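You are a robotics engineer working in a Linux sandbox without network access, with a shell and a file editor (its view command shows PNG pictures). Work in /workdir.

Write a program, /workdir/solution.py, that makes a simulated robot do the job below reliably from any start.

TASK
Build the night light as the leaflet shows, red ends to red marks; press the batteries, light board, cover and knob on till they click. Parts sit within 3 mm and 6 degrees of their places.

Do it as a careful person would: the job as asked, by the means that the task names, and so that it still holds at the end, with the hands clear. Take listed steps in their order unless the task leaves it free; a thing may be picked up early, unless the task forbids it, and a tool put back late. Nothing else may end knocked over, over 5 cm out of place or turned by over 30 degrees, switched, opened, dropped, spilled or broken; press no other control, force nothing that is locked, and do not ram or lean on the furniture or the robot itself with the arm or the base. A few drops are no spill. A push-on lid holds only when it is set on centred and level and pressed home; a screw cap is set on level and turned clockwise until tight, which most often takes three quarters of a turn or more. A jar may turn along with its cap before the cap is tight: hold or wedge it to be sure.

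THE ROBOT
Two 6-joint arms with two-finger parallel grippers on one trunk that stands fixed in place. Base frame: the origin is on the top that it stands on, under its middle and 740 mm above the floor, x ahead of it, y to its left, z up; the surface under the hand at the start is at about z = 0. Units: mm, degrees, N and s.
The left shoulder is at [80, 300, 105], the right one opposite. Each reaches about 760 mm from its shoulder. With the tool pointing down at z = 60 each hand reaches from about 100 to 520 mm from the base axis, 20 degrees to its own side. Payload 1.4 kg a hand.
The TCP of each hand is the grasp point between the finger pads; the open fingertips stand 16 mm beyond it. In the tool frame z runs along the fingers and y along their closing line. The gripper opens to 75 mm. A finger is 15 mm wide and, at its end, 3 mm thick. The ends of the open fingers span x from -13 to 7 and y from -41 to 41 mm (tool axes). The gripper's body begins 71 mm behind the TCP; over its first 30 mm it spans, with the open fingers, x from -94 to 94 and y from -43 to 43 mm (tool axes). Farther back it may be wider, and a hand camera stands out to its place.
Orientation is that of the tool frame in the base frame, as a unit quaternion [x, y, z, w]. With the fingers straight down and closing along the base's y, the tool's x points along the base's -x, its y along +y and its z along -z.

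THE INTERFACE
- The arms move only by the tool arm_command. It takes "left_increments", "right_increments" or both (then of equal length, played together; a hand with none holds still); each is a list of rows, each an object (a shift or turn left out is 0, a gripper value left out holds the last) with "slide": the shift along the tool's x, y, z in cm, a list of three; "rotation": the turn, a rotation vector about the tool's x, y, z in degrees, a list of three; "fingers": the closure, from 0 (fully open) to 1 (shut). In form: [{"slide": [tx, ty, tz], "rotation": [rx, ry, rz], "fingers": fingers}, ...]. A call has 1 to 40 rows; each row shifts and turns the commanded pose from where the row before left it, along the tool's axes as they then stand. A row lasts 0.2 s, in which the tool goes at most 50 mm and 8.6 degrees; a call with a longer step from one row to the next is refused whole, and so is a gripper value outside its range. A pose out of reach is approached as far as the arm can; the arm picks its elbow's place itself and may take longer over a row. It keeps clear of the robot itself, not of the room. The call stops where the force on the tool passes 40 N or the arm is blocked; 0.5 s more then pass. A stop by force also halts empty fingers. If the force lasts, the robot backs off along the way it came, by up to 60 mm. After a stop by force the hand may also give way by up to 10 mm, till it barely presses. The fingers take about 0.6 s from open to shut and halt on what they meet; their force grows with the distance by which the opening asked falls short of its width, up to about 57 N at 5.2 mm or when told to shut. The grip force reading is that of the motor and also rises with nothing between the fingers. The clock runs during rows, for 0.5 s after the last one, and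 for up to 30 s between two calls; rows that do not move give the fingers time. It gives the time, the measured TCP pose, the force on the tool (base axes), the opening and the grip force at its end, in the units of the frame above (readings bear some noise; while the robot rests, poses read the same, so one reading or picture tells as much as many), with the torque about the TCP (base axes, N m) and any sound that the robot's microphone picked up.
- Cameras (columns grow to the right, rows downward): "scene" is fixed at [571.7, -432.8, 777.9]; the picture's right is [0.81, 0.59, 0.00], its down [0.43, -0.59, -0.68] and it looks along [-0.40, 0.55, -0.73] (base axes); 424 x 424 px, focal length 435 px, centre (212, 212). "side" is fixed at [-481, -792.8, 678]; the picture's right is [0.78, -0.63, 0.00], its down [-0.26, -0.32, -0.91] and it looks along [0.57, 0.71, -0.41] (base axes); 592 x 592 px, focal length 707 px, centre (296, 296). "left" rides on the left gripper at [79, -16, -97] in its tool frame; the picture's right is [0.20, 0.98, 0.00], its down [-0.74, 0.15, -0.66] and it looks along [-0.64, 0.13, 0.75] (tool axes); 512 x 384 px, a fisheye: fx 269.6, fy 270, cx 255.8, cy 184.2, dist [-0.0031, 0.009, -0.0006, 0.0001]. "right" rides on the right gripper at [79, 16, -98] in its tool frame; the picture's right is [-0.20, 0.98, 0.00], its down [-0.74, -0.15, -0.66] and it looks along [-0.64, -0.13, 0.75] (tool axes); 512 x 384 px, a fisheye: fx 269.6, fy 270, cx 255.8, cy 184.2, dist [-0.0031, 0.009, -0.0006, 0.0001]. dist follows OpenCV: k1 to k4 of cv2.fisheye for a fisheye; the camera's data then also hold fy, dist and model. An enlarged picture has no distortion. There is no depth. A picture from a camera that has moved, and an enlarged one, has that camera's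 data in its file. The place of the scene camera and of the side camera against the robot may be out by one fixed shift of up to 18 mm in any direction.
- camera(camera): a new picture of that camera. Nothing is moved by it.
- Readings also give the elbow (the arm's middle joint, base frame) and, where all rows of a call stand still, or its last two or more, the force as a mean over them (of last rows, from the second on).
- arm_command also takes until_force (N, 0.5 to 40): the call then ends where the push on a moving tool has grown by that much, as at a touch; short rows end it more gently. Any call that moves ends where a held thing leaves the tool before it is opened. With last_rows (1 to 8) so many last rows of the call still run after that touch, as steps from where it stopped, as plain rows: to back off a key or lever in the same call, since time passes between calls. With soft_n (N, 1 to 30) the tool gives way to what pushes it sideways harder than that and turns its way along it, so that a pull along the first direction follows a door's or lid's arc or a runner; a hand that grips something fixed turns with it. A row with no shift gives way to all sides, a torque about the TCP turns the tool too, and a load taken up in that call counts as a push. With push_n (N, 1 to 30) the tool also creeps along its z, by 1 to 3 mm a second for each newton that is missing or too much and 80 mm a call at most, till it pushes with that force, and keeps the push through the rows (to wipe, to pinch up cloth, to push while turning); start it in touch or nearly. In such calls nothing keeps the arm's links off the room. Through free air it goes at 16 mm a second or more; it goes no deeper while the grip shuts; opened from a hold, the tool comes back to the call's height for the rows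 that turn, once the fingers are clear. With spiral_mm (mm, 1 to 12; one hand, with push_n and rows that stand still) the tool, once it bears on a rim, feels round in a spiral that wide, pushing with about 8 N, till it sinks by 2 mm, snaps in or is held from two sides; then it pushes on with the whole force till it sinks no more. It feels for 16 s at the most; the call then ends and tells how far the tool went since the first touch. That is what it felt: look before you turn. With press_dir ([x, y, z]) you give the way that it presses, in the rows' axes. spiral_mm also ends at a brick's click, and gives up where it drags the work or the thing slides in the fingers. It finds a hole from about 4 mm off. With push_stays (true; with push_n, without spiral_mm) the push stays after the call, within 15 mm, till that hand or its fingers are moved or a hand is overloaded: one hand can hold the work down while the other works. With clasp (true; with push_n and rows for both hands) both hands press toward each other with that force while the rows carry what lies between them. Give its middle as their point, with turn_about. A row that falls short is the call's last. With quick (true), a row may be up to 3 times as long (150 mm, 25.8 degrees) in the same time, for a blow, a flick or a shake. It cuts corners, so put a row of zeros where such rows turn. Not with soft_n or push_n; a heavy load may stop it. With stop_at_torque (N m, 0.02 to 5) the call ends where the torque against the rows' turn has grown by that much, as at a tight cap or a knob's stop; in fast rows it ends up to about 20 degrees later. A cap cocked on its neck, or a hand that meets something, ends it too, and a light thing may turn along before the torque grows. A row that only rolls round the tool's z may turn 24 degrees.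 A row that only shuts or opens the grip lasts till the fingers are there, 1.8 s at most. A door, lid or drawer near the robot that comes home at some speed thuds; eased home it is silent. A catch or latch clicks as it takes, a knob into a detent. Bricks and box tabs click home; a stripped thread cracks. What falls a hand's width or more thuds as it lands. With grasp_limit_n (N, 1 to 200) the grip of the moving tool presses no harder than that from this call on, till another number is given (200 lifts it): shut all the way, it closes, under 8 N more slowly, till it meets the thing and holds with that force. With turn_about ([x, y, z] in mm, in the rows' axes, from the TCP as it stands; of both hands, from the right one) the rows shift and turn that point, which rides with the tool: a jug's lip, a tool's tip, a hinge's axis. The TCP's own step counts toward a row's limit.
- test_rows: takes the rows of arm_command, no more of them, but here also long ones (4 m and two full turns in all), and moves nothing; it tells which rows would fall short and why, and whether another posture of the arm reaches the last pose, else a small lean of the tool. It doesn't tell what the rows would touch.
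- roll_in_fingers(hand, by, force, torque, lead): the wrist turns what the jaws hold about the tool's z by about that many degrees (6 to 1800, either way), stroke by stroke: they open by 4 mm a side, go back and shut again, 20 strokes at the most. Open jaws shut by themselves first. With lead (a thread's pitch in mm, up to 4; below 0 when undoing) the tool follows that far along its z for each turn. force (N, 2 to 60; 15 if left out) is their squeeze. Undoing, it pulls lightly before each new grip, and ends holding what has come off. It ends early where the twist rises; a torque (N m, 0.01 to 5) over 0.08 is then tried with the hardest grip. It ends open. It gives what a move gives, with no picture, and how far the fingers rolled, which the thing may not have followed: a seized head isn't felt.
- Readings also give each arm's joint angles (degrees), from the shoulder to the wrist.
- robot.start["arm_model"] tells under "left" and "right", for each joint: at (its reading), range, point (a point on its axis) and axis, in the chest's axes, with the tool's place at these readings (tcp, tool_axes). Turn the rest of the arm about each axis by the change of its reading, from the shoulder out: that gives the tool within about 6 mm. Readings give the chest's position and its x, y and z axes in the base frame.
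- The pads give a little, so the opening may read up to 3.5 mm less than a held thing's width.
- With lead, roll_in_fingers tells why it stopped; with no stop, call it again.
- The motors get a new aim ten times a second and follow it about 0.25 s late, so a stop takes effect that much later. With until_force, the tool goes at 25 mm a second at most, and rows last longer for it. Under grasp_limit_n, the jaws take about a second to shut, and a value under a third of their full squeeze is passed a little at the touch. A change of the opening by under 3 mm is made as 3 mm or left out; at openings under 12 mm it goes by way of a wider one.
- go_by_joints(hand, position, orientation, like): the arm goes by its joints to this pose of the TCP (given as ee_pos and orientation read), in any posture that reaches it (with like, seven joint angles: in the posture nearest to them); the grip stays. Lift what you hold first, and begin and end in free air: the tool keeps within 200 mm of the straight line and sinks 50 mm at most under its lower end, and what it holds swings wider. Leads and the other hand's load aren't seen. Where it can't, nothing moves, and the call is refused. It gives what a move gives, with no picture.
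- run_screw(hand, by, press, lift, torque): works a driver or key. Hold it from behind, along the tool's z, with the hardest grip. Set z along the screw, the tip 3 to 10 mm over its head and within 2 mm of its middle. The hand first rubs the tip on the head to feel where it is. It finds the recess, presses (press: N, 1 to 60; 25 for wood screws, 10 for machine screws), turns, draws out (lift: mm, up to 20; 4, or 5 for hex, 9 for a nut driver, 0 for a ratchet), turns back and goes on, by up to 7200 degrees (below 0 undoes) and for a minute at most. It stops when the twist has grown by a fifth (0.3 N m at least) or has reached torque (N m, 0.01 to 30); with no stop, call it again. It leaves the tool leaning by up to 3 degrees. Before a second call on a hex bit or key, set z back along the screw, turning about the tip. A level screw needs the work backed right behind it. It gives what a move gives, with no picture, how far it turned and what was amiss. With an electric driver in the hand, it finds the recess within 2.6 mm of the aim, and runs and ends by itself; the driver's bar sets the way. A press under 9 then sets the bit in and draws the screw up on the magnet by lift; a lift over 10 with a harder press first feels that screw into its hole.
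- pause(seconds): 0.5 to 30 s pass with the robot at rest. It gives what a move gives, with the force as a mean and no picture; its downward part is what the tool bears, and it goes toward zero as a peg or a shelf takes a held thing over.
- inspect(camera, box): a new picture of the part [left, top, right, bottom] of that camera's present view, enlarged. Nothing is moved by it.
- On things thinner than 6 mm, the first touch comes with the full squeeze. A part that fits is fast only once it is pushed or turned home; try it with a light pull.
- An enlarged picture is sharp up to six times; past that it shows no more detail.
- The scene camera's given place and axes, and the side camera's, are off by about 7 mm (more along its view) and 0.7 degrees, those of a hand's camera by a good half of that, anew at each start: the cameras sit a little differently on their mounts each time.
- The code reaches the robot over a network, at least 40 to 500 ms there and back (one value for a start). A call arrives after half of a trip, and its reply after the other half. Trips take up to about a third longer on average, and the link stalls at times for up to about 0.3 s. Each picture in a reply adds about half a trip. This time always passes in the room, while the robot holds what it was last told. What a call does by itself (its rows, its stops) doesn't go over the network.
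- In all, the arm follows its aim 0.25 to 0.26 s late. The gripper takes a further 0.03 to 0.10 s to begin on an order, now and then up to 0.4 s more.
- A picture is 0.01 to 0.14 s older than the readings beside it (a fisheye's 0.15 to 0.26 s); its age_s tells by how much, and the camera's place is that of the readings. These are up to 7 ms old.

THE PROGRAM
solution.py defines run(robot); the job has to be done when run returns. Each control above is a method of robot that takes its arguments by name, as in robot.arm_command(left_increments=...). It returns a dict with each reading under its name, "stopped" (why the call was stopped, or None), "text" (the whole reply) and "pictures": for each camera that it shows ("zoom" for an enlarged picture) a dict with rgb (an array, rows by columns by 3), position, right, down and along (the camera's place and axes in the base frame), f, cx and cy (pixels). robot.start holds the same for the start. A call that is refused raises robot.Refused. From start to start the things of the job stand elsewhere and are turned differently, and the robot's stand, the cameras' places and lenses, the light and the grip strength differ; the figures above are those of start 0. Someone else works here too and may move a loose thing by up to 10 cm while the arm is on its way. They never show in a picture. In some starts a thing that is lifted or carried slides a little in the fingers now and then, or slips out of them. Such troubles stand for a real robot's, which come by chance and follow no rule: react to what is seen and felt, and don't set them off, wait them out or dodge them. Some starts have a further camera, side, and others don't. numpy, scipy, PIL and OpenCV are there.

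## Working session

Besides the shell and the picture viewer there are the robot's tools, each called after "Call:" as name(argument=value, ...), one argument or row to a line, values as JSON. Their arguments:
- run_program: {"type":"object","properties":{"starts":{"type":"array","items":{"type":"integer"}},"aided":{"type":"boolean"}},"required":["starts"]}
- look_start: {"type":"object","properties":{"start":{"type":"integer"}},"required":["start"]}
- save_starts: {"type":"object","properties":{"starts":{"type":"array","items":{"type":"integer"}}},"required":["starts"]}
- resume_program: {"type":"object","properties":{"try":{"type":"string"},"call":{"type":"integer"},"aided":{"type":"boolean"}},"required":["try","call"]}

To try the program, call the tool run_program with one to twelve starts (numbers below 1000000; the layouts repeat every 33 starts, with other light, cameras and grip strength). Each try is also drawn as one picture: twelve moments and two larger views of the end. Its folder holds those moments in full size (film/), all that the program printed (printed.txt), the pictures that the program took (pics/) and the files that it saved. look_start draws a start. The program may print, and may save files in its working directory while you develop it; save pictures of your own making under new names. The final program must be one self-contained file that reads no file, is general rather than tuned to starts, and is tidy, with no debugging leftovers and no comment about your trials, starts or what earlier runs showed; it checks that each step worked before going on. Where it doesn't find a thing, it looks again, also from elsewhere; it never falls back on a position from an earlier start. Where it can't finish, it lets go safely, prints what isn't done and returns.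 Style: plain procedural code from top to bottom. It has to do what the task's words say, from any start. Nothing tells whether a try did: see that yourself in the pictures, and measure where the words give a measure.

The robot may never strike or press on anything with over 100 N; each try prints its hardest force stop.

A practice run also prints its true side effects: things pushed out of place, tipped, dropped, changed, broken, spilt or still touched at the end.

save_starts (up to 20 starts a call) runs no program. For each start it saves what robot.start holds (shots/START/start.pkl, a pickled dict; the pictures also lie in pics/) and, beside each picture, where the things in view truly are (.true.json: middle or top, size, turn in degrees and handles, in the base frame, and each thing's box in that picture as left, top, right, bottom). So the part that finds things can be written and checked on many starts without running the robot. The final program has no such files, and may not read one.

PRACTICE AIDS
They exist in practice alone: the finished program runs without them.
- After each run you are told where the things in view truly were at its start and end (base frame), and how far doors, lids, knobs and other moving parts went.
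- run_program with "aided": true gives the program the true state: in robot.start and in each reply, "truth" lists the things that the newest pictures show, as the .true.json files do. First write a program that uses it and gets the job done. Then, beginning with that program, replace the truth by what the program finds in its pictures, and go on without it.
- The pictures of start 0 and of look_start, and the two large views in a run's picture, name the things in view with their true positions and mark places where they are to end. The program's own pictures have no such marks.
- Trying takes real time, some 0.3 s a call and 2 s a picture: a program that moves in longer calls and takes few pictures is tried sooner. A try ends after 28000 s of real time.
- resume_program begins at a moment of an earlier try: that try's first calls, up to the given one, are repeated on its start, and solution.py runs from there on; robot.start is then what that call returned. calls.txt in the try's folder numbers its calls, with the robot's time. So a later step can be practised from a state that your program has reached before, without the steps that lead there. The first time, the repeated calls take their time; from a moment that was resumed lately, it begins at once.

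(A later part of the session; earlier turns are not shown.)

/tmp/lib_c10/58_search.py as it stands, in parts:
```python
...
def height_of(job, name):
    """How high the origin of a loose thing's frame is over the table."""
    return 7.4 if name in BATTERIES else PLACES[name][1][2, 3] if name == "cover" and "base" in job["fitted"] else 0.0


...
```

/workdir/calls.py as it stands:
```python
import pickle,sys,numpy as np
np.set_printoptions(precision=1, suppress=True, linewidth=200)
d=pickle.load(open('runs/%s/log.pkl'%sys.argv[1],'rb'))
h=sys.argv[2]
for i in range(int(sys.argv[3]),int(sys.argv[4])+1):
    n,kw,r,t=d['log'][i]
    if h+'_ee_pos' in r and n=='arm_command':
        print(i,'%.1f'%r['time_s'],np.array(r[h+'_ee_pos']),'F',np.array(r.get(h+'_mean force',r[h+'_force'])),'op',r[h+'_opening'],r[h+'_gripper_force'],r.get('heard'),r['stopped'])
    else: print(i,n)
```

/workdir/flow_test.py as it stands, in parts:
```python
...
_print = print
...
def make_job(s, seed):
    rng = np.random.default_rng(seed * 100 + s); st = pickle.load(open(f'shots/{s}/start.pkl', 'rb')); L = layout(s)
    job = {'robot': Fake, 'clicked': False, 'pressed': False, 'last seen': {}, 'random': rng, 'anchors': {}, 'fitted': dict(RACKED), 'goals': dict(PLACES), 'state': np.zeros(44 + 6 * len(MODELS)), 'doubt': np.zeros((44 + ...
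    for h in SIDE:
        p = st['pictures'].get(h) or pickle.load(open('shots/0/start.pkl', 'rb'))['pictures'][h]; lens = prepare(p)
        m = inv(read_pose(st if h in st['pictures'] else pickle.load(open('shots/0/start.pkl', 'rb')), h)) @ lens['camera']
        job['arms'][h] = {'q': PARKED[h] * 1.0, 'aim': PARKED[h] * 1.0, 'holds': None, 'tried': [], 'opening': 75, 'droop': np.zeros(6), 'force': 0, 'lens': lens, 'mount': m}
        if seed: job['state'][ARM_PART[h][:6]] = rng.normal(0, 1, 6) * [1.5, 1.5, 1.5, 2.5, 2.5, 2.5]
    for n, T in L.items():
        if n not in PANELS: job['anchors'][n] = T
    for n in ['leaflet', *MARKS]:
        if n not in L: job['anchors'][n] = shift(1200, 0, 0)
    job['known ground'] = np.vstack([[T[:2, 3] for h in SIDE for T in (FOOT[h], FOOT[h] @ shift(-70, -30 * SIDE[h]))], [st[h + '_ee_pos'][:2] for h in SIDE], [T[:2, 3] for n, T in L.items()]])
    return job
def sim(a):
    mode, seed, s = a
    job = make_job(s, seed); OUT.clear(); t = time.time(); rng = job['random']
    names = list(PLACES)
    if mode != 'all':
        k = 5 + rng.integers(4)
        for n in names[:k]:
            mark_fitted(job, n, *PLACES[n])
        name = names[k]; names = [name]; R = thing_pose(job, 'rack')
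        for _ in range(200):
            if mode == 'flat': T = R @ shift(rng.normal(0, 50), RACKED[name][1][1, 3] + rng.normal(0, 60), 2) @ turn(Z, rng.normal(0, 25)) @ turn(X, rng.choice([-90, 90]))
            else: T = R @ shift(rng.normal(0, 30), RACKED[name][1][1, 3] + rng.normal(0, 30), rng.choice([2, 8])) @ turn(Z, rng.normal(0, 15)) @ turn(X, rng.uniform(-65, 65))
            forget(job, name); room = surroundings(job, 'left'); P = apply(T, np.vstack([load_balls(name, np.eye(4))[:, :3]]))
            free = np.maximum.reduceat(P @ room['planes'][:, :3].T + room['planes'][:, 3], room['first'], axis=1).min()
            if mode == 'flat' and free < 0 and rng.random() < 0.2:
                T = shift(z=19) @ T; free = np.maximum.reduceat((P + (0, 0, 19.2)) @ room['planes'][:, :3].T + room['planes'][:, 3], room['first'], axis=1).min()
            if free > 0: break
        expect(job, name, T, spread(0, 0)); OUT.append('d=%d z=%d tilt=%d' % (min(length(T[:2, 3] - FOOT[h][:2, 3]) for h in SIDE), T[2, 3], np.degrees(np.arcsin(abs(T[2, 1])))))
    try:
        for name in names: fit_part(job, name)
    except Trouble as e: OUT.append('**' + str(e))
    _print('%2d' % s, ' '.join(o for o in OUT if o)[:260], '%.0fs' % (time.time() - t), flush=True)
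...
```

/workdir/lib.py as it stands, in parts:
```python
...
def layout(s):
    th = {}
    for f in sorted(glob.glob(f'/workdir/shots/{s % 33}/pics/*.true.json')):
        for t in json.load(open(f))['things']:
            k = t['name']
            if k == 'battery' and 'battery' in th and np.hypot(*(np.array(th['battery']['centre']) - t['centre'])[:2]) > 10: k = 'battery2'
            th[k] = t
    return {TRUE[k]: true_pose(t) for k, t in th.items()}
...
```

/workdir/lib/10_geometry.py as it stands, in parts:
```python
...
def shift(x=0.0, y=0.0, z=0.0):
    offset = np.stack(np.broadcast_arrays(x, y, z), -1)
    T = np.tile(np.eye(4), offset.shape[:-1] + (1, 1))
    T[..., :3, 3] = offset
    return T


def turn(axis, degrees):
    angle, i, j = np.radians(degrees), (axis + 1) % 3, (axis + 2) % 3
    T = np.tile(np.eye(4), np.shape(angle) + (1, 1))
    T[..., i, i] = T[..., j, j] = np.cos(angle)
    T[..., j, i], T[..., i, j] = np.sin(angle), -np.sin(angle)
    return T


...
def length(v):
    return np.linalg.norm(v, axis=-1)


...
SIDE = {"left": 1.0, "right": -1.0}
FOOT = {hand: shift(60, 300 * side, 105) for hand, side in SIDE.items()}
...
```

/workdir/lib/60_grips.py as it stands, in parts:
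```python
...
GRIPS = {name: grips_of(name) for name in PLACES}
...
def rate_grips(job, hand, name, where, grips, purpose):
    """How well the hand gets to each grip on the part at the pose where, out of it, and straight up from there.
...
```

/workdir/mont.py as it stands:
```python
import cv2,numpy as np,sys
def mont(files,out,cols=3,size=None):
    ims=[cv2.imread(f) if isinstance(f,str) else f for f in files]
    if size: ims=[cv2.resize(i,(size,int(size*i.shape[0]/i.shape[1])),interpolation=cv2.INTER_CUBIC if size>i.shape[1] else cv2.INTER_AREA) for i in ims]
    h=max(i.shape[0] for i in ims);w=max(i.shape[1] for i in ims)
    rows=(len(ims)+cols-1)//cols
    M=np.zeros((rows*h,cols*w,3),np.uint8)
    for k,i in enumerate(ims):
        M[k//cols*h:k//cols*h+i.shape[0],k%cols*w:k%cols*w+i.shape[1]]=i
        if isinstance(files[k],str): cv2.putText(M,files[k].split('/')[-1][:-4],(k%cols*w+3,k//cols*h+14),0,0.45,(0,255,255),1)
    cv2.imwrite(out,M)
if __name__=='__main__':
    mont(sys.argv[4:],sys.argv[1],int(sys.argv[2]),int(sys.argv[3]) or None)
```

Call:
run_program(
  starts=[72,73,74,75,76,77,78,79,80,81,82,83],
)

```text
start 72: the program ran to its end; ended at 553 s after 308 calls; force stops 0; side effects: none; picture: runs/038_start72/film.png
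truly, at the start (base frame, mm): lamp base middle [299.0, 93.0, 27.0], turned 176.0 degrees; wave panel middle [257.0, -182.0, 31.0], turned -91.0 degrees; hill panel middle [303.0, -183.0, 43.0], turned -91.0 degrees; mountain panel middle [349.0, -184.0, 56.0], turned -91.0 degrees; sun panel middle [393.0, -185.0, 70.0], turned -91.0 degrees; battery middle [543.0, 371.0, 7.0], turned 109.0 degrees; battery middle [172.0, 102.0, 7.0], turned 138.0 degrees; light board middle [113.0, 22.0, 8.0], turned 46.0 degrees; slotted cover middle [301.0, 255.0, 22.0], turned 170.0 degrees; dimmer knob middle [424.0, 328.0, 9.0], turned 139.0 degrees; panel rack middle [326.0, -184.0, 10.0], turned -91.0 degrees; battery rest middle [260.0, 430.0, 7.0], turned 0.0 degrees; leaflet middle [612.0, 103.0, 133.0], turned -88.0 degrees
truly, at the end (base frame, mm): lamp base middle [297.0, 92.0, 27.0], turned 177.0 degrees; wave panel middle [298.0, 90.0, 65.0], turned 176.0 degrees; hill panel middle [297.0, 79.0, 77.0], turned 176.0 degrees; mountain panel middle [296.0, 68.0, 90.0], turned 177.0 degrees; sun panel middle [295.0, 57.0, 104.0], turned 177.0 degrees; battery middle [259.0, 123.0, 28.0], turned 176.0 degrees; battery middle [339.0, 118.0, 28.0], turned 176.0 degrees; light board middle [296.0, 73.0, 24.0], turned 176.0 degrees; slotted cover middle [297.0, 92.0, 32.0], turned 177.0 degrees; dimmer knob middle [299.0, 120.0, 51.0], turned 2.0 degrees; battery rest middle [260.0, 430.0, 7.0], turned 0.0 degrees; panel rack middle [325.0, -184.0, 10.0], turned -91.0 degrees
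The night light is built.
calls 308 cpu 43

start 73: the program ran to its end; ended at 523 s after 296 calls; force stops 0; side effects: none; picture: runs/038_start73/film.png
truly, at the start (base frame, mm): lamp base middle [277.0, 158.0, 27.0], turned 91.0 degrees; wave panel middle [257.0, -100.0, 31.0], turned -73.0 degrees; hill panel middle [301.0, -87.0, 43.0], turned -73.0 degrees; mountain panel middle [345.0, -73.0, 56.0], turned -73.0 degrees; sun panel middle [388.0, -61.0, 70.0], turned -73.0 degrees; battery middle [367.0, 505.0, 7.0], turned 147.0 degrees; battery middle [166.0, 608.0, 7.0], turned -7.0 degrees; light board middle [433.0, 541.0, 8.0], turned 102.0 degrees; slotted cover middle [199.0, 392.0, 22.0], turned -101.0 degrees; dimmer knob middle [401.0, 341.0, 9.0], turned 17.0 degrees; battery rest middle [260.0, 530.0, 7.0], turned 0.0 degrees; panel rack middle [323.0, -80.0, 10.0], turned -73.0 degrees
truly, at the end (base frame, mm): lamp base middle [278.0, 157.0, 27.0], turned 92.0 degrees; wave panel middle [275.0, 158.0, 65.0], turned -88.0 degrees; hill panel middle [264.0, 157.0, 77.0], turned -88.0 degrees; mountain panel middle [253.0, 157.0, 90.0], turned -88.0 degrees; sun panel middle [242.0, 156.0, 104.0], turned -88.0 degrees; battery middle [307.0, 118.0, 27.0], turned 92.0 degrees; light board middle [259.0, 157.0, 24.0], turned 92.0 degrees; slotted cover middle [278.0, 157.0, 32.0], turned 92.0 degrees; dimmer knob middle [306.0, 158.0, 51.0], turned -133.0 degrees; battery rest middle [260.0, 530.0, 7.0], turned 0.0 degrees; panel rack middle [323.0, -80.0, 10.0], turned -73.0 degrees; leaflet middle [612.0, 238.0, 133.0], turned -95.0 degrees
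The night light is built.
calls 296 cpu 47

start 74: the program ran to its end; ended at 592 s after 321 calls; force stops 0; side effects: none; picture: runs/038_start74/film.png
truly, at the start (base frame, mm): lamp base middle [352.0, -79.0, 27.0], turned 48.0 degrees; wave panel middle [404.0, -356.0, 31.0], turned -10.0 degrees; hill panel middle [413.0, -310.0, 43.0], turned -10.0 degrees; mountain panel middle [421.0, -265.0, 56.0], turned -10.0 degrees; sun panel middle [429.0, -221.0, 70.0], turned -10.0 degrees; battery middle [153.0, 191.0, 7.0], turned -69.0 degrees; battery middle [122.0, 138.0, 7.0], turned 15.0 degrees; light board middle [247.0, -242.0, 8.0], turned -96.0 degrees; slotted cover middle [206.0, 22.0, 22.0], turned 104.0 degrees; dimmer knob middle [67.0, -73.0, 9.0], turned 59.0 degrees; panel rack middle [417.0, -288.0, 10.0], turned -10.0 degrees; leaflet middle [526.0, 135.0, 133.0], turned -35.0 degrees; battery rest middle [21.0, 134.0, 7.0], turned 45.0 degrees
truly, at the end (base frame, mm): lamp base middle [353.0, -79.0, 27.0], turned 48.0 degrees; wave panel middle [351.0, -77.0, 65.0], turned 48.0 degrees; hill panel middle [343.0, -70.0, 77.0], turned 48.0 degrees; mountain panel middle [335.0, -62.0, 90.0], turned 48.0 degrees; sun panel middle [326.0, -55.0, 104.0], turned 48.0 degrees; battery middle [400.0, -68.0, 27.0], turned 48.0 degrees; battery middle [347.0, -127.0, 27.0], turned 48.0 degrees; light board middle [339.0, -66.0, 24.0], turned 48.0 degrees; slotted cover middle [353.0, -79.0, 32.0], turned 48.0 degrees; dimmer knob middle [374.0, -97.0, 51.0], turned 123.0 degrees; panel rack middle [417.0, -288.0, 10.0], turned -10.0 degrees; battery rest middle [21.0, 134.0, 7.0], turned 45.0 degrees; leaflet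 middle [526.0, 135.0, 133.0], turned -35.0 degrees
The night light is built.
calls 321 cpu 46

start 75: the program ran to its end; ended at 886 s after 431 calls; force stops 0; side effects: none; picture: runs/038_start75/film.png
truly, at the start (base frame, mm): lamp base middle [251.0, -178.0, 27.0], turned -94.0 degrees; wave panel middle [297.0, -358.0, 31.0], turned -111.0 degrees; hill panel middle [340.0, -375.0, 43.0], turned -111.0 degrees; mountain panel middle [383.0, -391.0, 56.0], turned -111.0 degrees; sun panel middle [425.0, -407.0, 70.0], turned -111.0 degrees; battery middle [350.0, 286.0, 7.0], turned 161.0 degrees; battery middle [311.0, 96.0, 7.0], turned 102.0 degrees; light board middle [425.0, 269.0, 8.0], turned 102.0 degrees; slotted cover middle [136.0, 49.0, 22.0], turned -73.0 degrees; dimmer knob middle [338.0, 207.0, 9.0], turned -2.0 degrees; panel rack middle [361.0, -383.0, 10.0], turned -111.0 degrees; battery rest middle [260.0, 230.0, 7.0], turned 0.0 degrees; leaflet middle [517.0, -61.0, 133.0], turned -90.0 degrees
truly, at the end (base frame, mm): lamp base middle [251.0, -177.0, 27.0], turned -94.0 degrees; wave panel middle [254.0, -178.0, 65.0], turned 86.0 degrees; hill panel middle [265.0, -178.0, 77.0], turned 86.0 degrees; mountain panel middle [276.0, -179.0, 90.0], turned 86.0 degrees; sun panel middle [287.0, -180.0, 104.0], turned -94.0 degrees; battery middle [220.0, -215.0, 28.0], turned -94.0 degrees; battery middle [227.0, -135.0, 28.0], turned -93.0 degrees; light board middle [270.0, -179.0, 24.0], turned -94.0 degrees; slotted cover middle [251.0, -177.0, 32.0], turned -94.0 degrees; dimmer knob middle [223.0, -175.0, 51.0], turned -169.0 degrees; battery rest middle [260.0, 230.0, 7.0], turned 0.0 degrees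; panel rack middle [361.0, -383.0, 10.0], turned -111.0 degrees; leaflet middle [517.0, -61.0, 133.0], turned -90.0 degrees
The night light is built.
calls 431 cpu 56

start 76: the program ran to its end; ended at 711 s after 327 calls; force stops 0; side effects: none; picture: runs/038_start76/film.png
truly, at the start (base frame, mm): lamp base middle [297.0, 207.0, 27.0], turned -13.0 degrees; wave panel middle [119.0, -11.0, 31.0], turned -62.0 degrees; hill panel middle [160.0, 10.0, 43.0], turned -62.0 degrees; mountain panel middle [201.0, 32.0, 56.0], turned -62.0 degrees; sun panel middle [240.0, 52.0, 70.0], turned -62.0 degrees; battery middle [82.0, 624.0, 7.0], turned 62.0 degrees; battery middle [222.0, 428.0, 7.0], turned -67.0 degrees; light board middle [350.0, 414.0, 8.0], turned -136.0 degrees; slotted cover middle [453.0, 664.0, 22.0], turned 78.0 degrees; dimmer knob middle [446.0, 296.0, 9.0], turned -8.0 degrees; leaflet middle [615.0, 242.0, 133.0], turned -85.0 degrees; panel rack middle [180.0, 21.0, 10.0], turned -62.0 degrees; battery rest middle [260.0, 630.0, 7.0], turned 0.0 degrees
truly, at the end (base frame, mm): lamp base middle [298.0, 207.0, 27.0], turned -13.0 degrees; wave panel middle [299.0, 209.0, 65.0], turned -13.0 degrees; hill panel middle [301.0, 220.0, 77.0], turned -14.0 degrees; mountain panel middle [303.0, 231.0, 90.0], turned -13.0 degrees; sun panel middle [305.0, 242.0, 104.0], turned -14.0 degrees; battery middle [330.0, 171.0, 28.0], turned -14.0 degrees; battery middle [252.0, 189.0, 27.0], turned -14.0 degrees; light board middle [302.0, 226.0, 24.0], turned -13.0 degrees; slotted cover middle [298.0, 207.0, 32.0], turned -13.0 degrees; dimmer knob middle [291.0, 180.0, 51.0], turned -95.0 degrees; panel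 rack middle [181.0, 21.0, 10.0], turned -62.0 degrees; battery rest middle [260.0, 630.0, 7.0], turned 0.0 degrees
The night light is built.
calls 327 cpu 66

start 77: the program ran to its end; ended at 609 s after 323 calls; force stops 0; side effects: none; picture: runs/038_start77/film.png
truly, at the start (base frame, mm): lamp base middle [217.0, -13.0, 27.0], turned -162.0 degrees; wave panel middle [255.0, -275.0, 31.0], turned -55.0 degrees; hill panel middle [292.0, -249.0, 43.0], turned -55.0 degrees; mountain panel middle [330.0, -222.0, 56.0], turned -55.0 degrees; sun panel middle [366.0, -196.0, 70.0], turned -55.0 degrees; battery middle [168.0, 459.0, 7.0], turned -88.0 degrees; light board middle [461.0, 258.0, 8.0], turned -129.0 degrees; slotted cover middle [275.0, 267.0, 22.0], turned 34.0 degrees; dimmer knob middle [418.0, 531.0, 9.0], turned -170.0 degrees; panel rack middle [311.0, -235.0, 10.0], turned -55.0 degrees; battery rest middle [260.0, 430.0, 7.0], turned 0.0 degrees; leaflet middle [537.0, -66.0, 133.0], turned -92.0 degrees
truly, at the end (base frame, mm): lamp base middle [217.0, -13.0, 27.0], turned -161.0 degrees; wave panel middle [217.0, -16.0, 65.0], turned -161.0 degrees; hill panel middle [221.0, -26.0, 77.0], turned 19.0 degrees; mountain panel middle [224.0, -37.0, 90.0], turned 19.0 degrees; sun panel middle [228.0, -47.0, 104.0], turned 18.0 degrees; light board middle [223.0, -31.0, 24.0], turned -161.0 degrees; slotted cover middle [217.0, -13.0, 32.0], turned -162.0 degrees; dimmer knob middle [208.0, 13.0, 51.0], turned 101.0 degrees; panel rack middle [311.0, -235.0, 10.0], turned -54.0 degrees; battery rest middle [260.0, 430.0, 7.0], turned 0.0 degrees
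Trying again: the knob is not where it was
The night light is built.
calls 323 cpu 54

start 78: the program ran to its end; ended at 538 s after 300 calls; force stops 0; side effects: none; picture: runs/038_start78/film.png
truly, at the start (base frame, mm): lamp base middle [230.0, -228.0, 27.0], turned -89.0 degrees; wave panel middle [180.0, -385.0, 31.0], turned -111.0 degrees; hill panel middle [223.0, -401.0, 43.0], turned -111.0 degrees; mountain panel middle [266.0, -418.0, 56.0], turned -111.0 degrees; sun panel middle [308.0, -434.0, 70.0], turned -111.0 degrees; battery middle [436.0, 64.0, 7.0], turned 3.0 degrees; battery middle [67.0, 82.0, 7.0], turned 39.0 degrees; light board middle [346.0, -260.0, 8.0], turned 55.0 degrees; slotted cover middle [182.0, -45.0, 22.0], turned -114.0 degrees; dimmer knob middle [301.0, -63.0, 9.0], turned -13.0 degrees; battery rest middle [260.0, 130.0, 7.0], turned 0.0 degrees; panel rack middle [245.0, -410.0, 10.0], turned -111.0 degrees
truly, at the end (base frame, mm): lamp base middle [230.0, -228.0, 27.0], turned -89.0 degrees; wave panel middle [232.0, -228.0, 65.0], turned 91.0 degrees; hill panel middle [243.0, -228.0, 77.0], turned 91.0 degrees; mountain panel middle [254.0, -228.0, 90.0], turned 90.0 degrees; sun panel middle [265.0, -228.0, 104.0], turned 91.0 degrees; battery middle [201.0, -188.0, 27.0], turned -90.0 degrees; light board middle [249.0, -228.0, 24.0], turned -89.0 degrees; slotted cover middle [230.0, -228.0, 32.0], turned -90.0 degrees; dimmer knob middle [202.0, -228.0, 51.0], turned -101.0 degrees; panel rack middle [245.0, -410.0, 10.0], turned -111.0 degrees; battery rest middle [260.0, 130.0, 7.0], turned 0.0 degrees; leaflet middle [573.0, -257.0, 133.0], turned -77.0 degrees
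The night light is built.
calls 300 cpu 56

start 79: the program ran to its end; ended at 550 s after 316 calls; force stops 0; side effects: none; picture: runs/038_start79/film.png
truly, at the start (base frame, mm): lamp base middle [267.0, -171.0, 27.0], turned -7.0 degrees; wave panel middle [168.0, -358.0, 31.0], turned -106.0 degrees; hill panel middle [212.0, -371.0, 43.0], turned -106.0 degrees; mountain panel middle [256.0, -383.0, 56.0], turned -106.0 degrees; sun panel middle [299.0, -396.0, 70.0], turned -106.0 degrees; battery middle [329.0, 239.0, 10.0], turned -143.0 degrees; battery middle [448.0, -131.0, 7.0], turned 3.0 degrees; light board middle [214.0, 373.0, 8.0], turned 4.0 degrees; slotted cover middle [248.0, 85.0, 22.0], turned 86.0 degrees; dimmer knob middle [82.0, -19.0, 9.0], turned 106.0 degrees; battery rest middle [380.0, 217.0, 7.0], turned 16.0 degrees; panel rack middle [234.0, -377.0, 10.0], turned -106.0 degrees
truly, at the end (base frame, mm): lamp base middle [267.0, -171.0, 27.0], turned -7.0 degrees; wave panel middle [267.0, -169.0, 65.0], turned 173.0 degrees; hill panel middle [269.0, -158.0, 77.0], turned -7.0 degrees; mountain panel middle [270.0, -147.0, 90.0], turned -7.0 degrees; sun panel middle [271.0, -136.0, 104.0], turned -7.0 degrees; battery middle [304.0, -204.0, 28.0], turned -7.0 degrees; battery middle [224.0, -195.0, 27.0], turned -7.0 degrees; light board middle [269.0, -152.0, 24.0], turned -7.0 degrees; slotted cover middle [267.0, -171.0, 32.0], turned -7.0 degrees; dimmer knob middle [264.0, -199.0, 51.0], turned -141.0 degrees; panel rack middle [235.0, -377.0, 10.0], turned -106.0 degrees; battery rest middle [383.0, 215.0, 7.0], turned 14.0 degrees
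Trying again: the second battery has moved
The night light is built.
calls 316 cpu 45

start 80: the program ran to its end; ended at 548 s after 302 calls; force stops 0; side effects: none; picture: runs/038_start80/film.png
truly, at the start (base frame, mm): lamp base middle [245.0, -170.0, 27.0], turned -74.0 degrees; wave panel middle [175.0, -419.0, 31.0], turned -88.0 degrees; hill panel middle [221.0, -417.0, 43.0], turned -88.0 degrees; mountain panel middle [267.0, -415.0, 56.0], turned -88.0 degrees; sun panel middle [311.0, -414.0, 70.0], turned -88.0 degrees; battery middle [319.0, 88.0, 7.0], turned -31.0 degrees; battery middle [239.0, 136.0, 7.0], turned 61.0 degrees; light board middle [397.0, -80.0, 8.0], turned 89.0 degrees; slotted cover middle [132.0, 49.0, 22.0], turned -85.0 degrees; dimmer knob middle [406.0, 218.0, 9.0], turned -169.0 degrees; battery rest middle [260.0, 230.0, 7.0], turned 0.0 degrees; panel rack middle [244.0, -416.0, 10.0], turned -88.0 degrees
truly, at the end (base frame, mm): lamp base middle [246.0, -169.0, 27.0], turned -74.0 degrees; wave panel middle [248.0, -169.0, 65.0], turned -74.0 degrees; hill panel middle [259.0, -165.0, 77.0], turned -74.0 degrees; mountain panel middle [269.0, -163.0, 90.0], turned 106.0 degrees; sun panel middle [280.0, -159.0, 104.0], turned 106.0 degrees; battery middle [208.0, -139.0, 27.0], turned -73.0 degrees; battery middle [230.0, -216.0, 28.0], turned -74.0 degrees; light board middle [264.0, -164.0, 24.0], turned -74.0 degrees; slotted cover middle [246.0, -169.0, 32.0], turned -74.0 degrees; dimmer knob middle [219.0, -177.0, 51.0], turned -155.0 degrees; battery rest middle [260.0, 230.0, 7.0], turned 0.0 degrees; panel rack middle [244.0, -416.0, 10.0], turned -88.0 degrees; leaflet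 middle [601.0, -266.0, 133.0], turned -95.0 degrees
Trying again: the second battery is not where it was
The night light is built.
calls 302 cpu 45

start 81: the program ran to its end; ended at 365 s after 207 calls; force stops 0; side effects: none; picture: runs/038_start81/film.png
truly, at the start (base frame, mm): lamp base middle [438.0, 168.0, 27.0], turned 120.0 degrees; wave panel middle [189.0, 1.0, 31.0], turned -110.0 degrees; hill panel middle [232.0, -14.0, 43.0], turned -110.0 degrees; mountain panel middle [275.0, -30.0, 56.0], turned -110.0 degrees; sun panel middle [317.0, -45.0, 70.0], turned -110.0 degrees; battery middle [721.0, 329.0, 7.0], turned -170.0 degrees; battery middle [529.0, 324.0, 7.0], turned 156.0 degrees; light board middle [646.0, 245.0, 8.0], turned 105.0 degrees; slotted cover middle [393.0, 430.0, 22.0], turned -63.0 degrees; dimmer knob middle [510.0, 278.0, 9.0], turned 151.0 degrees; panel rack middle [254.0, -22.0, 10.0], turned -110.0 degrees; leaflet middle [549.0, -101.0, 133.0], turned -136.0 degrees; battery rest middle [629.0, 474.0, 7.0], turned -45.0 degrees
truly, at the end (base frame, mm): lamp base middle [438.0, 169.0, 27.0], turned 121.0 degrees; wave panel middle [189.0, 1.0, 31.0], turned -110.0 degrees; hill panel middle [232.0, -14.0, 43.0], turned -110.0 degrees; mountain panel middle [275.0, -30.0, 56.0], turned -110.0 degrees; sun panel middle [317.0, -45.0, 70.0], turned -110.0 degrees; battery middle [442.0, 218.0, 27.0], turned 120.0 degrees; battery middle [482.0, 149.0, 27.0], turned 120.0 degrees; light board middle [664.0, 249.0, 8.0], turned 107.0 degrees; slotted cover middle [393.0, 430.0, 22.0], turned -63.0 degrees; dimmer knob middle [510.0, 278.0, 9.0], turned 151.0 degrees; panel rack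 middle [254.0, -22.0, 10.0], turned -110.0 degrees
Trying again: no hand can take the board as it seems to lie
Trying again: no hand can take the board as it seems to lie
Trying again: no hand can take the board as it seems to lie
Trying again: no hand can take the board as it seems to lie
Trying again: no hand can take the board as it seems to lie
Trying again: no hand can take the board as it seems to lie
Trying again: no hand can take the board as it seems to lie
Trying again: no hand can take the board as it seems to lie
Trying again: no hand can take the board as it seems to lie
Trying again: no hand can take the board as it seems to lie
Trying again: the fingers missed the board
Trying again: no hand can take the board as it seems to lie
Trying again: no hand can take the board as it seems to lie
Trying again: no hand can take the board as it seems to lie
Trying again: no hand can take the board as it seems to lie
Trying again: no hand can take the board as it seems to lie
Trying again: no hand can take the board as it seems to lie
Trying again: no hand can take the board as it seems to lie
Trying again: no hand can take the board as it seems to lie
Trying again: no hand can take the board as it seems to lie
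Trying again: no hand can take the board as it seems to lie
Trying again: no hand can take the board as it seems to lie
Trying again: no hand can take the board as it seems to lie
Trying again: no hand can take the board as it seems to lie
Stopped: the board could not be fitted
Not fitted: board, cover, knob, wave, hill, mountain, sun
calls 207 cpu 48

start 82: the program ran to its end; ended at 748 s after 338 calls; force stops 0; side effects: none; picture: runs/038_start82/film.png
truly, at the start (base frame, mm): lamp base middle [214.0, 67.0, 27.0], turned -15.0 degrees; wave panel middle [224.0, -181.0, 31.0], turned -106.0 degrees; hill panel middle [268.0, -194.0, 43.0], turned -106.0 degrees; mountain panel middle [313.0, -207.0, 56.0], turned -106.0 degrees; sun panel middle [355.0, -219.0, 70.0], turned -106.0 degrees; battery middle [352.0, 205.0, 7.0], turned -56.0 degrees; battery middle [259.0, 328.0, 7.0], turned -172.0 degrees; light board middle [380.0, 90.0, 8.0], turned 161.0 degrees; slotted cover middle [233.0, 239.0, 22.0], turned -9.0 degrees; dimmer knob middle [306.0, 509.0, 9.0], turned -142.0 degrees; panel rack middle [290.0, -200.0, 10.0], turned -106.0 degrees; battery rest middle [260.0, 430.0, 7.0], turned 0.0 degrees; leaflet middle [590.0, -26.0, 133.0], turned -95.0 degrees
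truly, at the end (base frame, mm): lamp base middle [213.0, 67.0, 27.0], turned -15.0 degrees; wave panel middle [214.0, 69.0, 65.0], turned 165.0 degrees; hill panel middle [216.0, 80.0, 77.0], turned -15.0 degrees; mountain panel middle [219.0, 91.0, 90.0], turned -15.0 degrees; sun panel middle [222.0, 102.0, 104.0], turned -15.0 degrees; battery middle [167.0, 51.0, 28.0], turned -15.0 degrees; light board middle [218.0, 86.0, 24.0], turned -15.0 degrees; slotted cover middle [213.0, 67.0, 32.0], turned -15.0 degrees; dimmer knob middle [206.0, 40.0, 51.0], turned -158.0 degrees; panel rack middle [291.0, -200.0, 10.0], turned -106.0 degrees; battery rest middle [260.0, 430.0, 7.0], turned 0.0 degrees
The night light is built.
calls 338 cpu 51

start 83: the program ran to its end; ended at 682 s after 398 calls; force stops 0; side effects: none; picture: runs/038_start83/film.png
truly, at the start (base frame, mm): lamp base middle [348.0, -186.0, 27.0], turned -77.0 degrees; wave panel middle [188.0, -426.0, 31.0], turned -81.0 degrees; hill panel middle [233.0, -419.0, 43.0], turned -81.0 degrees; mountain panel middle [279.0, -412.0, 56.0], turned -81.0 degrees; sun panel middle [323.0, -405.0, 70.0], turned -81.0 degrees; battery middle [455.0, 208.0, 7.0], turned -147.0 degrees; battery middle [222.0, 337.0, 7.0], turned -121.0 degrees; light board middle [308.0, 33.0, 8.0], turned -1.0 degrees; slotted cover middle [160.0, -14.0, 22.0], turned 152.0 degrees; dimmer knob middle [367.0, 241.0, 9.0], turned 145.0 degrees; battery rest middle [260.0, 230.0, 7.0], turned 0.0 degrees; panel rack middle [256.0, -415.0, 10.0], turned -81.0 degrees; leaflet middle [578.0, -92.0, 133.0], turned -93.0 degrees
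truly, at the end (base frame, mm): lamp base middle [349.0, -187.0, 27.0], turned -77.0 degrees; wave panel middle [351.0, -187.0, 65.0], turned -77.0 degrees; hill panel middle [362.0, -184.0, 77.0], turned -77.0 degrees; mountain panel middle [373.0, -181.0, 90.0], turned -77.0 degrees; sun panel middle [380.0, -179.0, 104.0], turned -77.0 degrees; battery middle [330.0, -232.0, 27.0], turned -77.0 degrees; battery middle [313.0, -154.0, 27.0], turned -77.0 degrees; light board middle [367.0, -182.0, 24.0], turned -77.0 degrees; slotted cover middle [349.0, -187.0, 32.0], turned -77.0 degrees; dimmer knob middle [321.0, -193.0, 51.0], turned 69.0 degrees; battery rest middle [260.0, 230.0, 7.0], turned 0.0 degrees; panel rack middle [256.0, -415.0, 10.0], turned -81.0 degrees
The night light is built.
calls 398 cpu 61
```

```bash
cd /workdir; ls runs/038_start83 | grep -v "^t[0-9]"; ls runs/038_start83/film | head -30; grep -n "sun" runs/038_start83/said.txt | cut -c1-170 | tail -30; cat tries.py
```

```text
calls.txt
film
film.png
log.pkl
pics
printed.txt
said.txt
solution.py
00_0s.png
01_19s.png
02_50s.png
03_93s.png
04_123s.png
05_160s.png
06_199s.png
07_259s.png
08_322s.png
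09_447s.png
10_558s.png
11_682s.png
178:[325 564s] ===== sun right score 88 True out [0. 0. 1.] pitch 10
180:[331 575s] closed sun 3.2 [-0.9 -0.4 -0.2 -0.  -0.1  0. ]
181:[333 577s]   #88 held sun share 0.96 n 134 odd -1 moved [-0.7  0.3  0.4  0.3  0.   0. ]
183:[337 589s]   #90 held sun share 0.99 n 139 odd -1 moved [-0.3 -0.1  0.3 -0.   0.1  0. ]
186:[344 597s] try sun rack (0, 0) 1
187:[345 599s] down sun [ 5.1 -0.1 12.8] [ 0.2 -0.5 -0. ]
188:[346 600s] down sun [-1.5  0.2 11.6] [ 0.3 -0.7 -0. ]
189:[347 602s] down sun [-5.  -0.8  8.5] [ 1.   0.  -0.6]
190:[348 604s] down sun [-5.7 -1.1  4.8] [-1.8  0.7 -1.6]
191:[349 606s] down sun [-0.1 -0.6  0.6] [0.1 1.1 3.7]
192:[352 610s] ===== sun right score 80 True out [0. 0. 1.] pitch 20
196:[359 621s] closed sun 3.2 [-0.4 -0.3 -0.7  0.3 -0.  -0. ]
197:[361 622s]   #94 held sun share 0.96 n 43 odd -1 moved [-0.8  0.2  0.   0.1  0.2  0. ]
199:[365 635s]   #96 held sun share 0.93 n 41 odd -1 moved [-0.2 -0.1  0.1  0.   0.   0. ]
202:[372 643s] try sun cover (0, 0) 1
203:[373 645s] down sun [ 5.7 -2.1 15. ] [ 2.5 -0.4  4.6]
204:[374 648s]  rocked sun [ 5.3  5.1 15.1] [0.4 0.1 0.1]
205:[376 650s]   #98 held sun share 0.84 n 36 odd -1 moved [-0.  -0.   0.2  0.  -0.   0. ]
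207:[380 655s] try sun cover (0, 0) 0
208:[381 657s] down sun [-6.9 -1.3 15.2] [ 3.2 -0.6  3.2]
209:[382 660s]  rocked sun [-5.7  4.9 14.7] [1.9 0.4 2.1]
210:[383 661s] down sun [-3.5  4.2 15.2] [-1.7  0.7  0.4]
211:[384 664s]  rocked sun [ 0.6  0.6 12.1] [3.3 0.3 1.7]
212:[385 666s] down sun [-0.   0.  10.5] [-0.3  0.7 -0.3]
213:[386 668s] down sun [-0.6  0.4  5.9] [ 0.9  0.1 -0.3]
214:[387 669s] down sun [-1.1  0.7 -1.9] [ 1.3 -0.6  2.1]
215:[391 674s]   #100 observe sun share 0.88 n 61 odd 2 moved [-1.4  0.7 -0.1  0.9 -0.1  0.1]
220:[397 679s]   #105 observe sun share 0.96 n 79 odd 1 moved [ 0.2  0.1  0.   0.9 -0.3 -0.3]
import glob,re,sys
for run in sorted(glob.glob('runs/'+sys.argv[1])):
    out=[];cur=None
    for l in open(run+'/said.txt'):
        m=re.search(r'===== (first battery|second battery|\w+) (left|right) score (\S+) (\w+) .* pitch (\d+)',l)
        if m: out.append('%s:%s%s%s'%(m[1][:3],m[2][0],m[5],'' if m[4]=='True' else '~'))
        m=re.search(r'\] try .* (\w+) \(',l)
        if m: out[-1]+= 'R' if m[1]=='rack' else '|'
        if 'handover' in l: out.append('H')
        if 'SETBACK' in l: out.append('!')
        if 'DROPPED' in l: out.append('D')
    print(run[5:],' '.join(out))
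```

```bash
cd /workdir && grep -n "board" runs/038_start81/said.txt | cut -c1-170 | sed -n '1,14p;38,75p'
```

```text
19:[25 30s]   mark board [673.6 185.2] 0.29
20:[26 30s]   #12 found 0.56 True board share 0.92 n 165 odd 2 moved [64.9 -1.  -1.   0.7 -0.2 -0.2]
66:[119 213s] ===== board left score -1940 True out [0. 0. 1.] pitch 0
67:[119 213s] SETBACK no hand can take the board as it seems to lie
68:[121 216s]   mark board [654.  241.9] 0.40
69:[122 216s]   #36 found 0.58 True board share 0.83 n 216 odd 2 moved [-1.3 -2.  -2.9  0.9  0.1 -0.3]
70:[122 216s] ===== board left score -1940 True out [0. 0. 1.] pitch 0
71:[122 216s] SETBACK no hand can take the board as it seems to lie
72:[124 221s]   mark board [659.6 244. ] 0.37
73:[125 221s]   #37 found 0.46 True board share 0.82 n 196 odd 2 moved [ 0.5  2.9 -0.   0.9 -0.3  0.2]
74:[125 221s] ===== board left score -1940 True out [0. 0. 1.] pitch 0
75:[125 221s] SETBACK no hand can take the board as it seems to lie
76:[127 225s]   mark board [656.5 239.4] 0.41
77:[128 225s]   #38 found 0.57 True board share 0.86 n 234 odd 2 moved [-0.  -0.5 -0.9  0.8  0.3 -0.5]
101:[146 254s] ===== board left score -1940 True out [0. 0. 1.] pitch 0
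102:[146 254s] SETBACK no hand can take the board as it seems to lie
103:[148 260s]   mark board [659.  241.9] 0.42
104:[149 260s]   #45 found 0.57 True board share 0.87 n 206 odd 0 moved [  0.6   0.3  -0.    0.4   0.  -12.4]
105:[149 260s] ===== board left score -1940 True out [0. 0. 1.] pitch 0
106:[149 260s] SETBACK no hand can take the board as it seems to lie
107:[151 264s]   mark board [659.  239.4] 0.38
108:[152 264s]   #46 found 0.55 True board share 0.93 n 229 odd 2 moved [ 0.8  2.6  1.9  0.7 -0.6  0.2]
109:[152 264s] ===== board left score -161 False out [0. 0. 1.] pitch 50
110:[154 271s]   #47 observe board share 0.83 n 200 odd 8 moved [ 4.   3.2  1.9 -0.5 -0.4 -0.2]
112:[159 280s] closed board 0.0 [ 4.6 -2.1  2.8  0.4  0.2 -0.7]
113:[161 284s] SETBACK the fingers missed the board
114:[163 289s]   mark board [674.  244.4] 0.42
115:[164 289s]   #48 found 0.57 True board share 0.89 n 223 odd 2 moved [ 0.5  0.4  0.4  0.6 -0.4 -9.7]
116:[164 289s] ===== board left score -1941 True out [0. 0. 1.] pitch 0
117:[164 289s] SETBACK no hand can take the board as it seems to lie
118:[166 296s]   mark board [673.5 248.3] 0.51
119:[167 296s]   #49 found 0.59 True board share 0.93 n 296 odd 2 moved [ 0.2 -0.9 -0.5  0.8 -0.3 14.5]
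120:[167 296s] ===== board left score -1941 True out [0. 0. 1.] pitch 0
121:[167 296s] SETBACK no hand can take the board as it seems to lie
122:[169 302s]   mark board [691.6 185.8] 0.30
123:[170 302s]   fallen board [(0.009, array([268.,  46.,  68.])), (0.009, array([249., -17.,  51.])), (0.009, array([291.,  28.,  81.])), (0.01, array([250.,  29.,  59.]
124:[172 308s]   mark board [674.  244.4] 0.42
125:[173 308s]   #50 found 0.58 True board share 0.86 n 230 odd 2 moved [ 0.  -0.8 -2.7  0.9  0.4 13.6]
126:[173 308s] ===== board left score -1941 True out [0. 0. 1.] pitch 0
127:[173 308s] SETBACK no hand can take the board as it seems to lie
128:[175 314s]   mark board [676.5 244.4] 0.42
129:[176 314s]   #51 found 0.51 True board share 0.93 n 204 odd 1 moved [  0.6   2.3   0.3   0.5   0.1 -10.5]
130:[176 314s] ===== board left score -1941 True out [0. 0. 1.] pitch 0
131:[176 314s] SETBACK no hand can take the board as it seems to lie
132:[178 317s]   mark board [679.7 246.6] 0.42
133:[179 317s]   #52 found 0.53 True board share 0.95 n 223 odd 2 moved [  1.4   6.9   2.1   0.7  -0.1 -10. ]
134:[179 317s] ===== board left score -1941 True out [0. 0. 1.] pitch 0
135:[179 317s] SETBACK no hand can take the board as it seems to lie
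136:[181 322s]   mark board [674.  244.4] 0.33
137:[182 322s]   #53 found 0.53 True board share 0.93 n 212 odd 3 moved [ 1.2  1.2  0.5  1.  -0.4 14.6]
138:[182 322s] ===== board left score -1941 True out [0. 0. 1.] pitch 0
139:[182 322s] SETBACK no hand can take the board as it seems to lie
```

```bash
cd /workdir && cat > reach_map.py <<'E'
"""How far from the foot each part can be taken, by its yaw against the radius; and where the layouts have them."""
src=open('/workdir/flow_test.py').read()
exec(src[:src.index("def sim(")])
job=make_job(15,0)
for n in list(job['anchors']):
    if n!='leaflet': job['anchors'][n]=shift(300,-600,0)
job['anchors']['leaflet']=shift(1500,0,0)
job['known ground']=np.vstack([job['known ground'],[[800,400]]])
for name in sys.argv[1:]:
    line=[]
    for yaw in range(0,180,15):
        best=0
        for r in range(440,780,10):
            T=shift(60+r,300,height_of(job,name))@turn(Z,yaw)
            if rate_grips(job,'left',name,T,GRIPS[name],'take')[0].max()>-150: best=r
            else: break
        line.append(best)
    _print(name,line)
    far=[]
    for s in range(33):
        for n,T in layout(s).items():
            if n.split()[-1]==name.split()[-1]:
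                h=min(SIDE,key=lambda h:length(T[:2,3]-FOOT[h][:2,3])); d=T[:2,3]-FOOT[h][:2,3]
                far.append((int(length(d)),int((np.degrees(np.arctan2(T[1,0],T[0,0])-np.arctan2(d[1],d[0])))%180),s))
    _print('   ',sorted(far)[::-1][:8])
E
python reach_map.py board cover knob "first battery"
```

```text
board [700, 710, 700, 670, 630, 580, 550, 580, 630, 660, 690, 700]
    [(588, 110, 15), (575, 22, 3), (535, 142, 24), (511, 127, 18), (488, 82, 20), (482, 122, 2), (457, 52, 5), (444, 69, 7)]
cover [720, 720, 700, 670, 610, 540, 460, 540, 610, 670, 700, 720]
    [(535, 35, 10), (444, 141, 30), (397, 135, 0), (381, 96, 1), (357, 95, 15), (338, 53, 18), (334, 32, 3), (329, 74, 23)]
knob [650, 650, 650, 650, 650, 650, 650, 650, 650, 650, 650, 650]
    [(501, 43, 2), (457, 11, 3), (450, 153, 15), (444, 41, 23), (435, 24, 18), (426, 157, 11), (409, 23, 21), (401, 60, 4)]
first battery [690, 710, 720, 710, 690, 670, 670, 670, 680, 700, 700, 690]
    [(661, 7, 15), (553, 155, 3), (552, 46, 1), (550, 106, 31), (533, 34, 18), (499, 4, 11), (490, 137, 3), (488, 156, 19)]
```

```bash
cd /workdir && cat devlib/wrap.py lib.py | head -120; python calls.py 038_start83 right 384 392
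```

```text
# ---------------------------------------------------------------- development wrapper
import pickle, time, traceback, sys
np.set_printoptions(precision=1, suppress=True, linewidth=200)
TRUE = {'lamp base': 'base', 'slotted cover': 'cover', 'panel rack': 'rack', 'light board': 'board', 'battery': 'first battery', 'dimmer knob': 'knob', 'battery rest': 'rest', 'leaflet': 'leaflet', **{p + ' panel': p for p in PANELS}}
SAID = open('said.txt', 'w')
DEV = {'n': 0, 'traces': []}
def true_pose(t):
    return shift(*t['centre'][:2], t['foot_top_z'][0] + (7.1 if t['name'] == 'battery' else 0)) @ turn(Z, t['yaw'])
class Logged:
    def __init__(self, robot):
        self.r = robot; self.log = []; self.start = robot.start; self.Refused = robot.Refused; self.calls = 0; self.last = robot.start
        self.log.append(('start', {}, self.strip(robot.start), 0))
    def strip(self, r):
        d = {k: v for k, v in r.items() if k != 'pictures'}
        d['pictures'] = {k: {a: b for a, b in p.items() if a != 'rgb'} for k, p in r.get('pictures', {}).items()}
        return d
    def __getattr__(self, name):
        f = getattr(self.r, name)
        def call(**kw):
            t = time.time()
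            r = f(**kw)
            self.calls += 1; self.last = r
            self.log.append((name, kw, self.strip(r), time.time() - t))
            return r
        return call
def SAY(job, *a, only=True):
    if not only: return
    r = job['robot']
    t = [e[2]['time_s'] for e in r.log[-8:] if 'time_s' in e[2]]
    print('[%d %.0fs]' % (r.calls, t[-1] if t else -1), *a, file=SAID, flush=True)
def overlay(pic, model, poses, others):
    im = cv2.cvtColor(np.ascontiguousarray(pic['rgb']), cv2.COLOR_RGB2BGR)
    for T, c in poses:
        try:
            s = outline_samples(pic, model, T, others, 6.0)
            for u, v in project(pic, apply(T, s['P'])): cv2.circle(im, (int(round(u * 8)), int(round(v * 8))), 6, c, -1, cv2.LINE_AA, 3)
        except Exception: pass
    return im
def TRACE(job, tag, model, pic, T, fit, others, label):
    DEV['n'] += 1
    SAY(job, '  #%d %s %s share %.2f n %d odd %.0f moved' % (DEV['n'], tag, label, fit['share'], fit['count'], fit.get('oddness', -1)), gap(T, fit['pose']))
    im = overlay(pic, model, [(T, (255, 0, 255)), (fit['pose'], (0, 255, 0))], others)
    cv2.putText(im, '%d %s %s %.2f' % (DEV['n'], tag, label, fit['share']), (4, 16), 0, 0.55, (0, 255, 255), 2)
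    cv2.imwrite('t%03d.jpg' % DEV['n'], im, [cv2.IMWRITE_JPEG_QUALITY, 80])
    DEV['traces'].append({'n': DEV['n'], 'call': job['robot'].calls, 'tag': tag, 'name': label, 'T': T, 'fit': fit, 'q': {h: a['q'] for h, a in job['arms'].items()},
                          'mount': {h: a['mount'] for h, a in job['arms'].items()}, 'tone': pic['tone'],
                          'others': [(next((k for k, m in MODELS.items() if m is o), 'hand'), P) for o, P in others],
                          'opening': {h: a['opening'] for h, a in job['arms'].items()}})
def KEEP(job, tag):
    DEV.setdefault('jobs', {})[(job['robot'].calls, tag)] = pickle.dumps({k: ({h: {a: ({x: y for x, y in b.items() if isinstance(x, str) and x not in ('rgb', 'feature', 'balanced')} if a == 'lens' else b) for a, b in arm.items()} for h, arm in v.items()} if k == 'arms' else v) for k, v in job.items() if k not in ('robot', 'fixed')})
real_run = run
def run(robot):
    r = Logged(robot); t = time.process_time()
    try:
        real_run(r)
    except Exception:
        traceback.print_exc(file=sys.stdout)
    finally:
        print('calls', r.calls, 'cpu %.0f' % (time.process_time() - t))
        pickle.dump({'log': r.log, **DEV}, open('log.pkl', 'wb'))
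import json, glob, pickle, os, sys, time
for _f in sorted(glob.glob('/workdir/lib/*.py')): exec(compile(open(_f).read(), _f, 'exec'))
from mont import mont
np.set_printoptions(precision=2, suppress=True, linewidth=220)
TRUE = {'lamp base': 'base', 'slotted cover': 'cover', 'panel rack': 'rack', 'light board': 'board', 'battery': 'first battery', 'battery2': 'second battery', 'dimmer knob': 'knob', 'battery rest': 'rest', 'leaflet': 'leaflet', **{p + ' panel': p for p in PANELS}}
def true_pose(t):
    return shift(*t['centre'][:2], t['foot_top_z'][0] + (7.1 if t['name'] == 'battery' else 0)) @ turn(Z, t['yaw'])
def layout(s):
    th = {}
    for f in sorted(glob.glob(f'/workdir/shots/{s % 33}/pics/*.true.json')):
        for t in json.load(open(f))['things']:
            k = t['name']
            if k == 'battery' and 'battery' in th and np.hypot(*(np.array(th['battery']['centre']) - t['centre'])[:2]) > 10: k = 'battery2'
            th[k] = t
    return {TRUE[k]: true_pose(t) for k, t in th.items()}
def SAY(job, *a, only=True): print(*a) if only else None
def TRACE(*a): pass
def KEEP(*a): pass
def load_job(run, tag):
    L = pickle.load(open(f'/workdir/runs/{run}/log.pkl', 'rb'))
    key = [k for k in L['jobs'] if tag == k[0] or tag == k[1]][0]
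    job = {'goals': dict(PLACES), **pickle.loads(L['jobs'][key])}
    for arm in job['arms'].values(): arm.setdefault('tried', [])
    return job, L
_LOGS = {}
def load_trace(run, n):
    """the trace n of a run with its picture"""
    if run not in _LOGS: _LOGS[run] = pickle.load(open(f'/workdir/runs/{run}/log.pkl', 'rb'))
    L = _LOGS[run]
    t = [t for t in L['traces'] if t['n'] == n][0]
    k = sum(e[0] == 'inspect' for e in L['log'][:t['call'] + 1])
    f = sorted(glob.glob(f'/workdir/runs/{run}/pics/*_zoom.png'), key=lambda f: int(os.path.basename(f).split('_')[0]))[k - 1]
    hand = L['log'][t['call']][1]['camera']
    p = dict(L['log'][t['call']][2]['pictures']['zoom'], rgb=cv2.imread(f)[..., ::-1])
    pic = prepare(p, t['tone'])
    pic['hand'] = model_of(hand_solids(t['opening'][hand])), inv(t['mount'][hand])
    others = [pic['hand'] if k == 'hand' else (MODELS[k], P) for k, P in t['others']]
    return t, pic, others, hand
def overlay(pic, model, poses, others):
    im = cv2.cvtColor(np.ascontiguousarray(pic['rgb']), cv2.COLOR_RGB2BGR)
    for T, c in poses:
        s = outline_samples(pic, model, T, others, 6.0)
        for u, v in project(pic, apply(T, s['P'])): cv2.circle(im, (int(round(u * 8)), int(round(v * 8))), 6, c, -1, cv2.LINE_AA, 3)
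    return im
384 664.4 [ 381.1 -170.5  165.3] F [3.3 0.3 1.7] op 3.2 59.9 None None
385 665.5 [ 380.3 -169.5  163.6] F [-0.3  0.7 -0.3] op 3.2 60.1 None None
386 667.5 [ 378.3 -162.3  157.3] F [ 0.9  0.1 -0.3] op 3.2 59.8 None None
387 669.4 [ 377.6 -158.4  148.5] F [ 1.3 -0.6  2.1] op 3.2 60.3 None None
388 670.6 [ 377.2 -157.7  148.8] F [-0.9 -0.7 -1.3] op 3.2 59.7 None None
389 671.9 [ 377.2 -157.7  148.8] F [-0.1 -0.2 -0.4] op 13.3 0.1 None None
390 673.7 [ 377.1 -157.   175. ] F [-2.8 -0.5 -1.6] op 13.3 0.0 None None
391 inspect
392 678.7 [ 284.1 -289.5  172.2] F [0.3 1.2 0.2] op 13.3 0.0 None None
```

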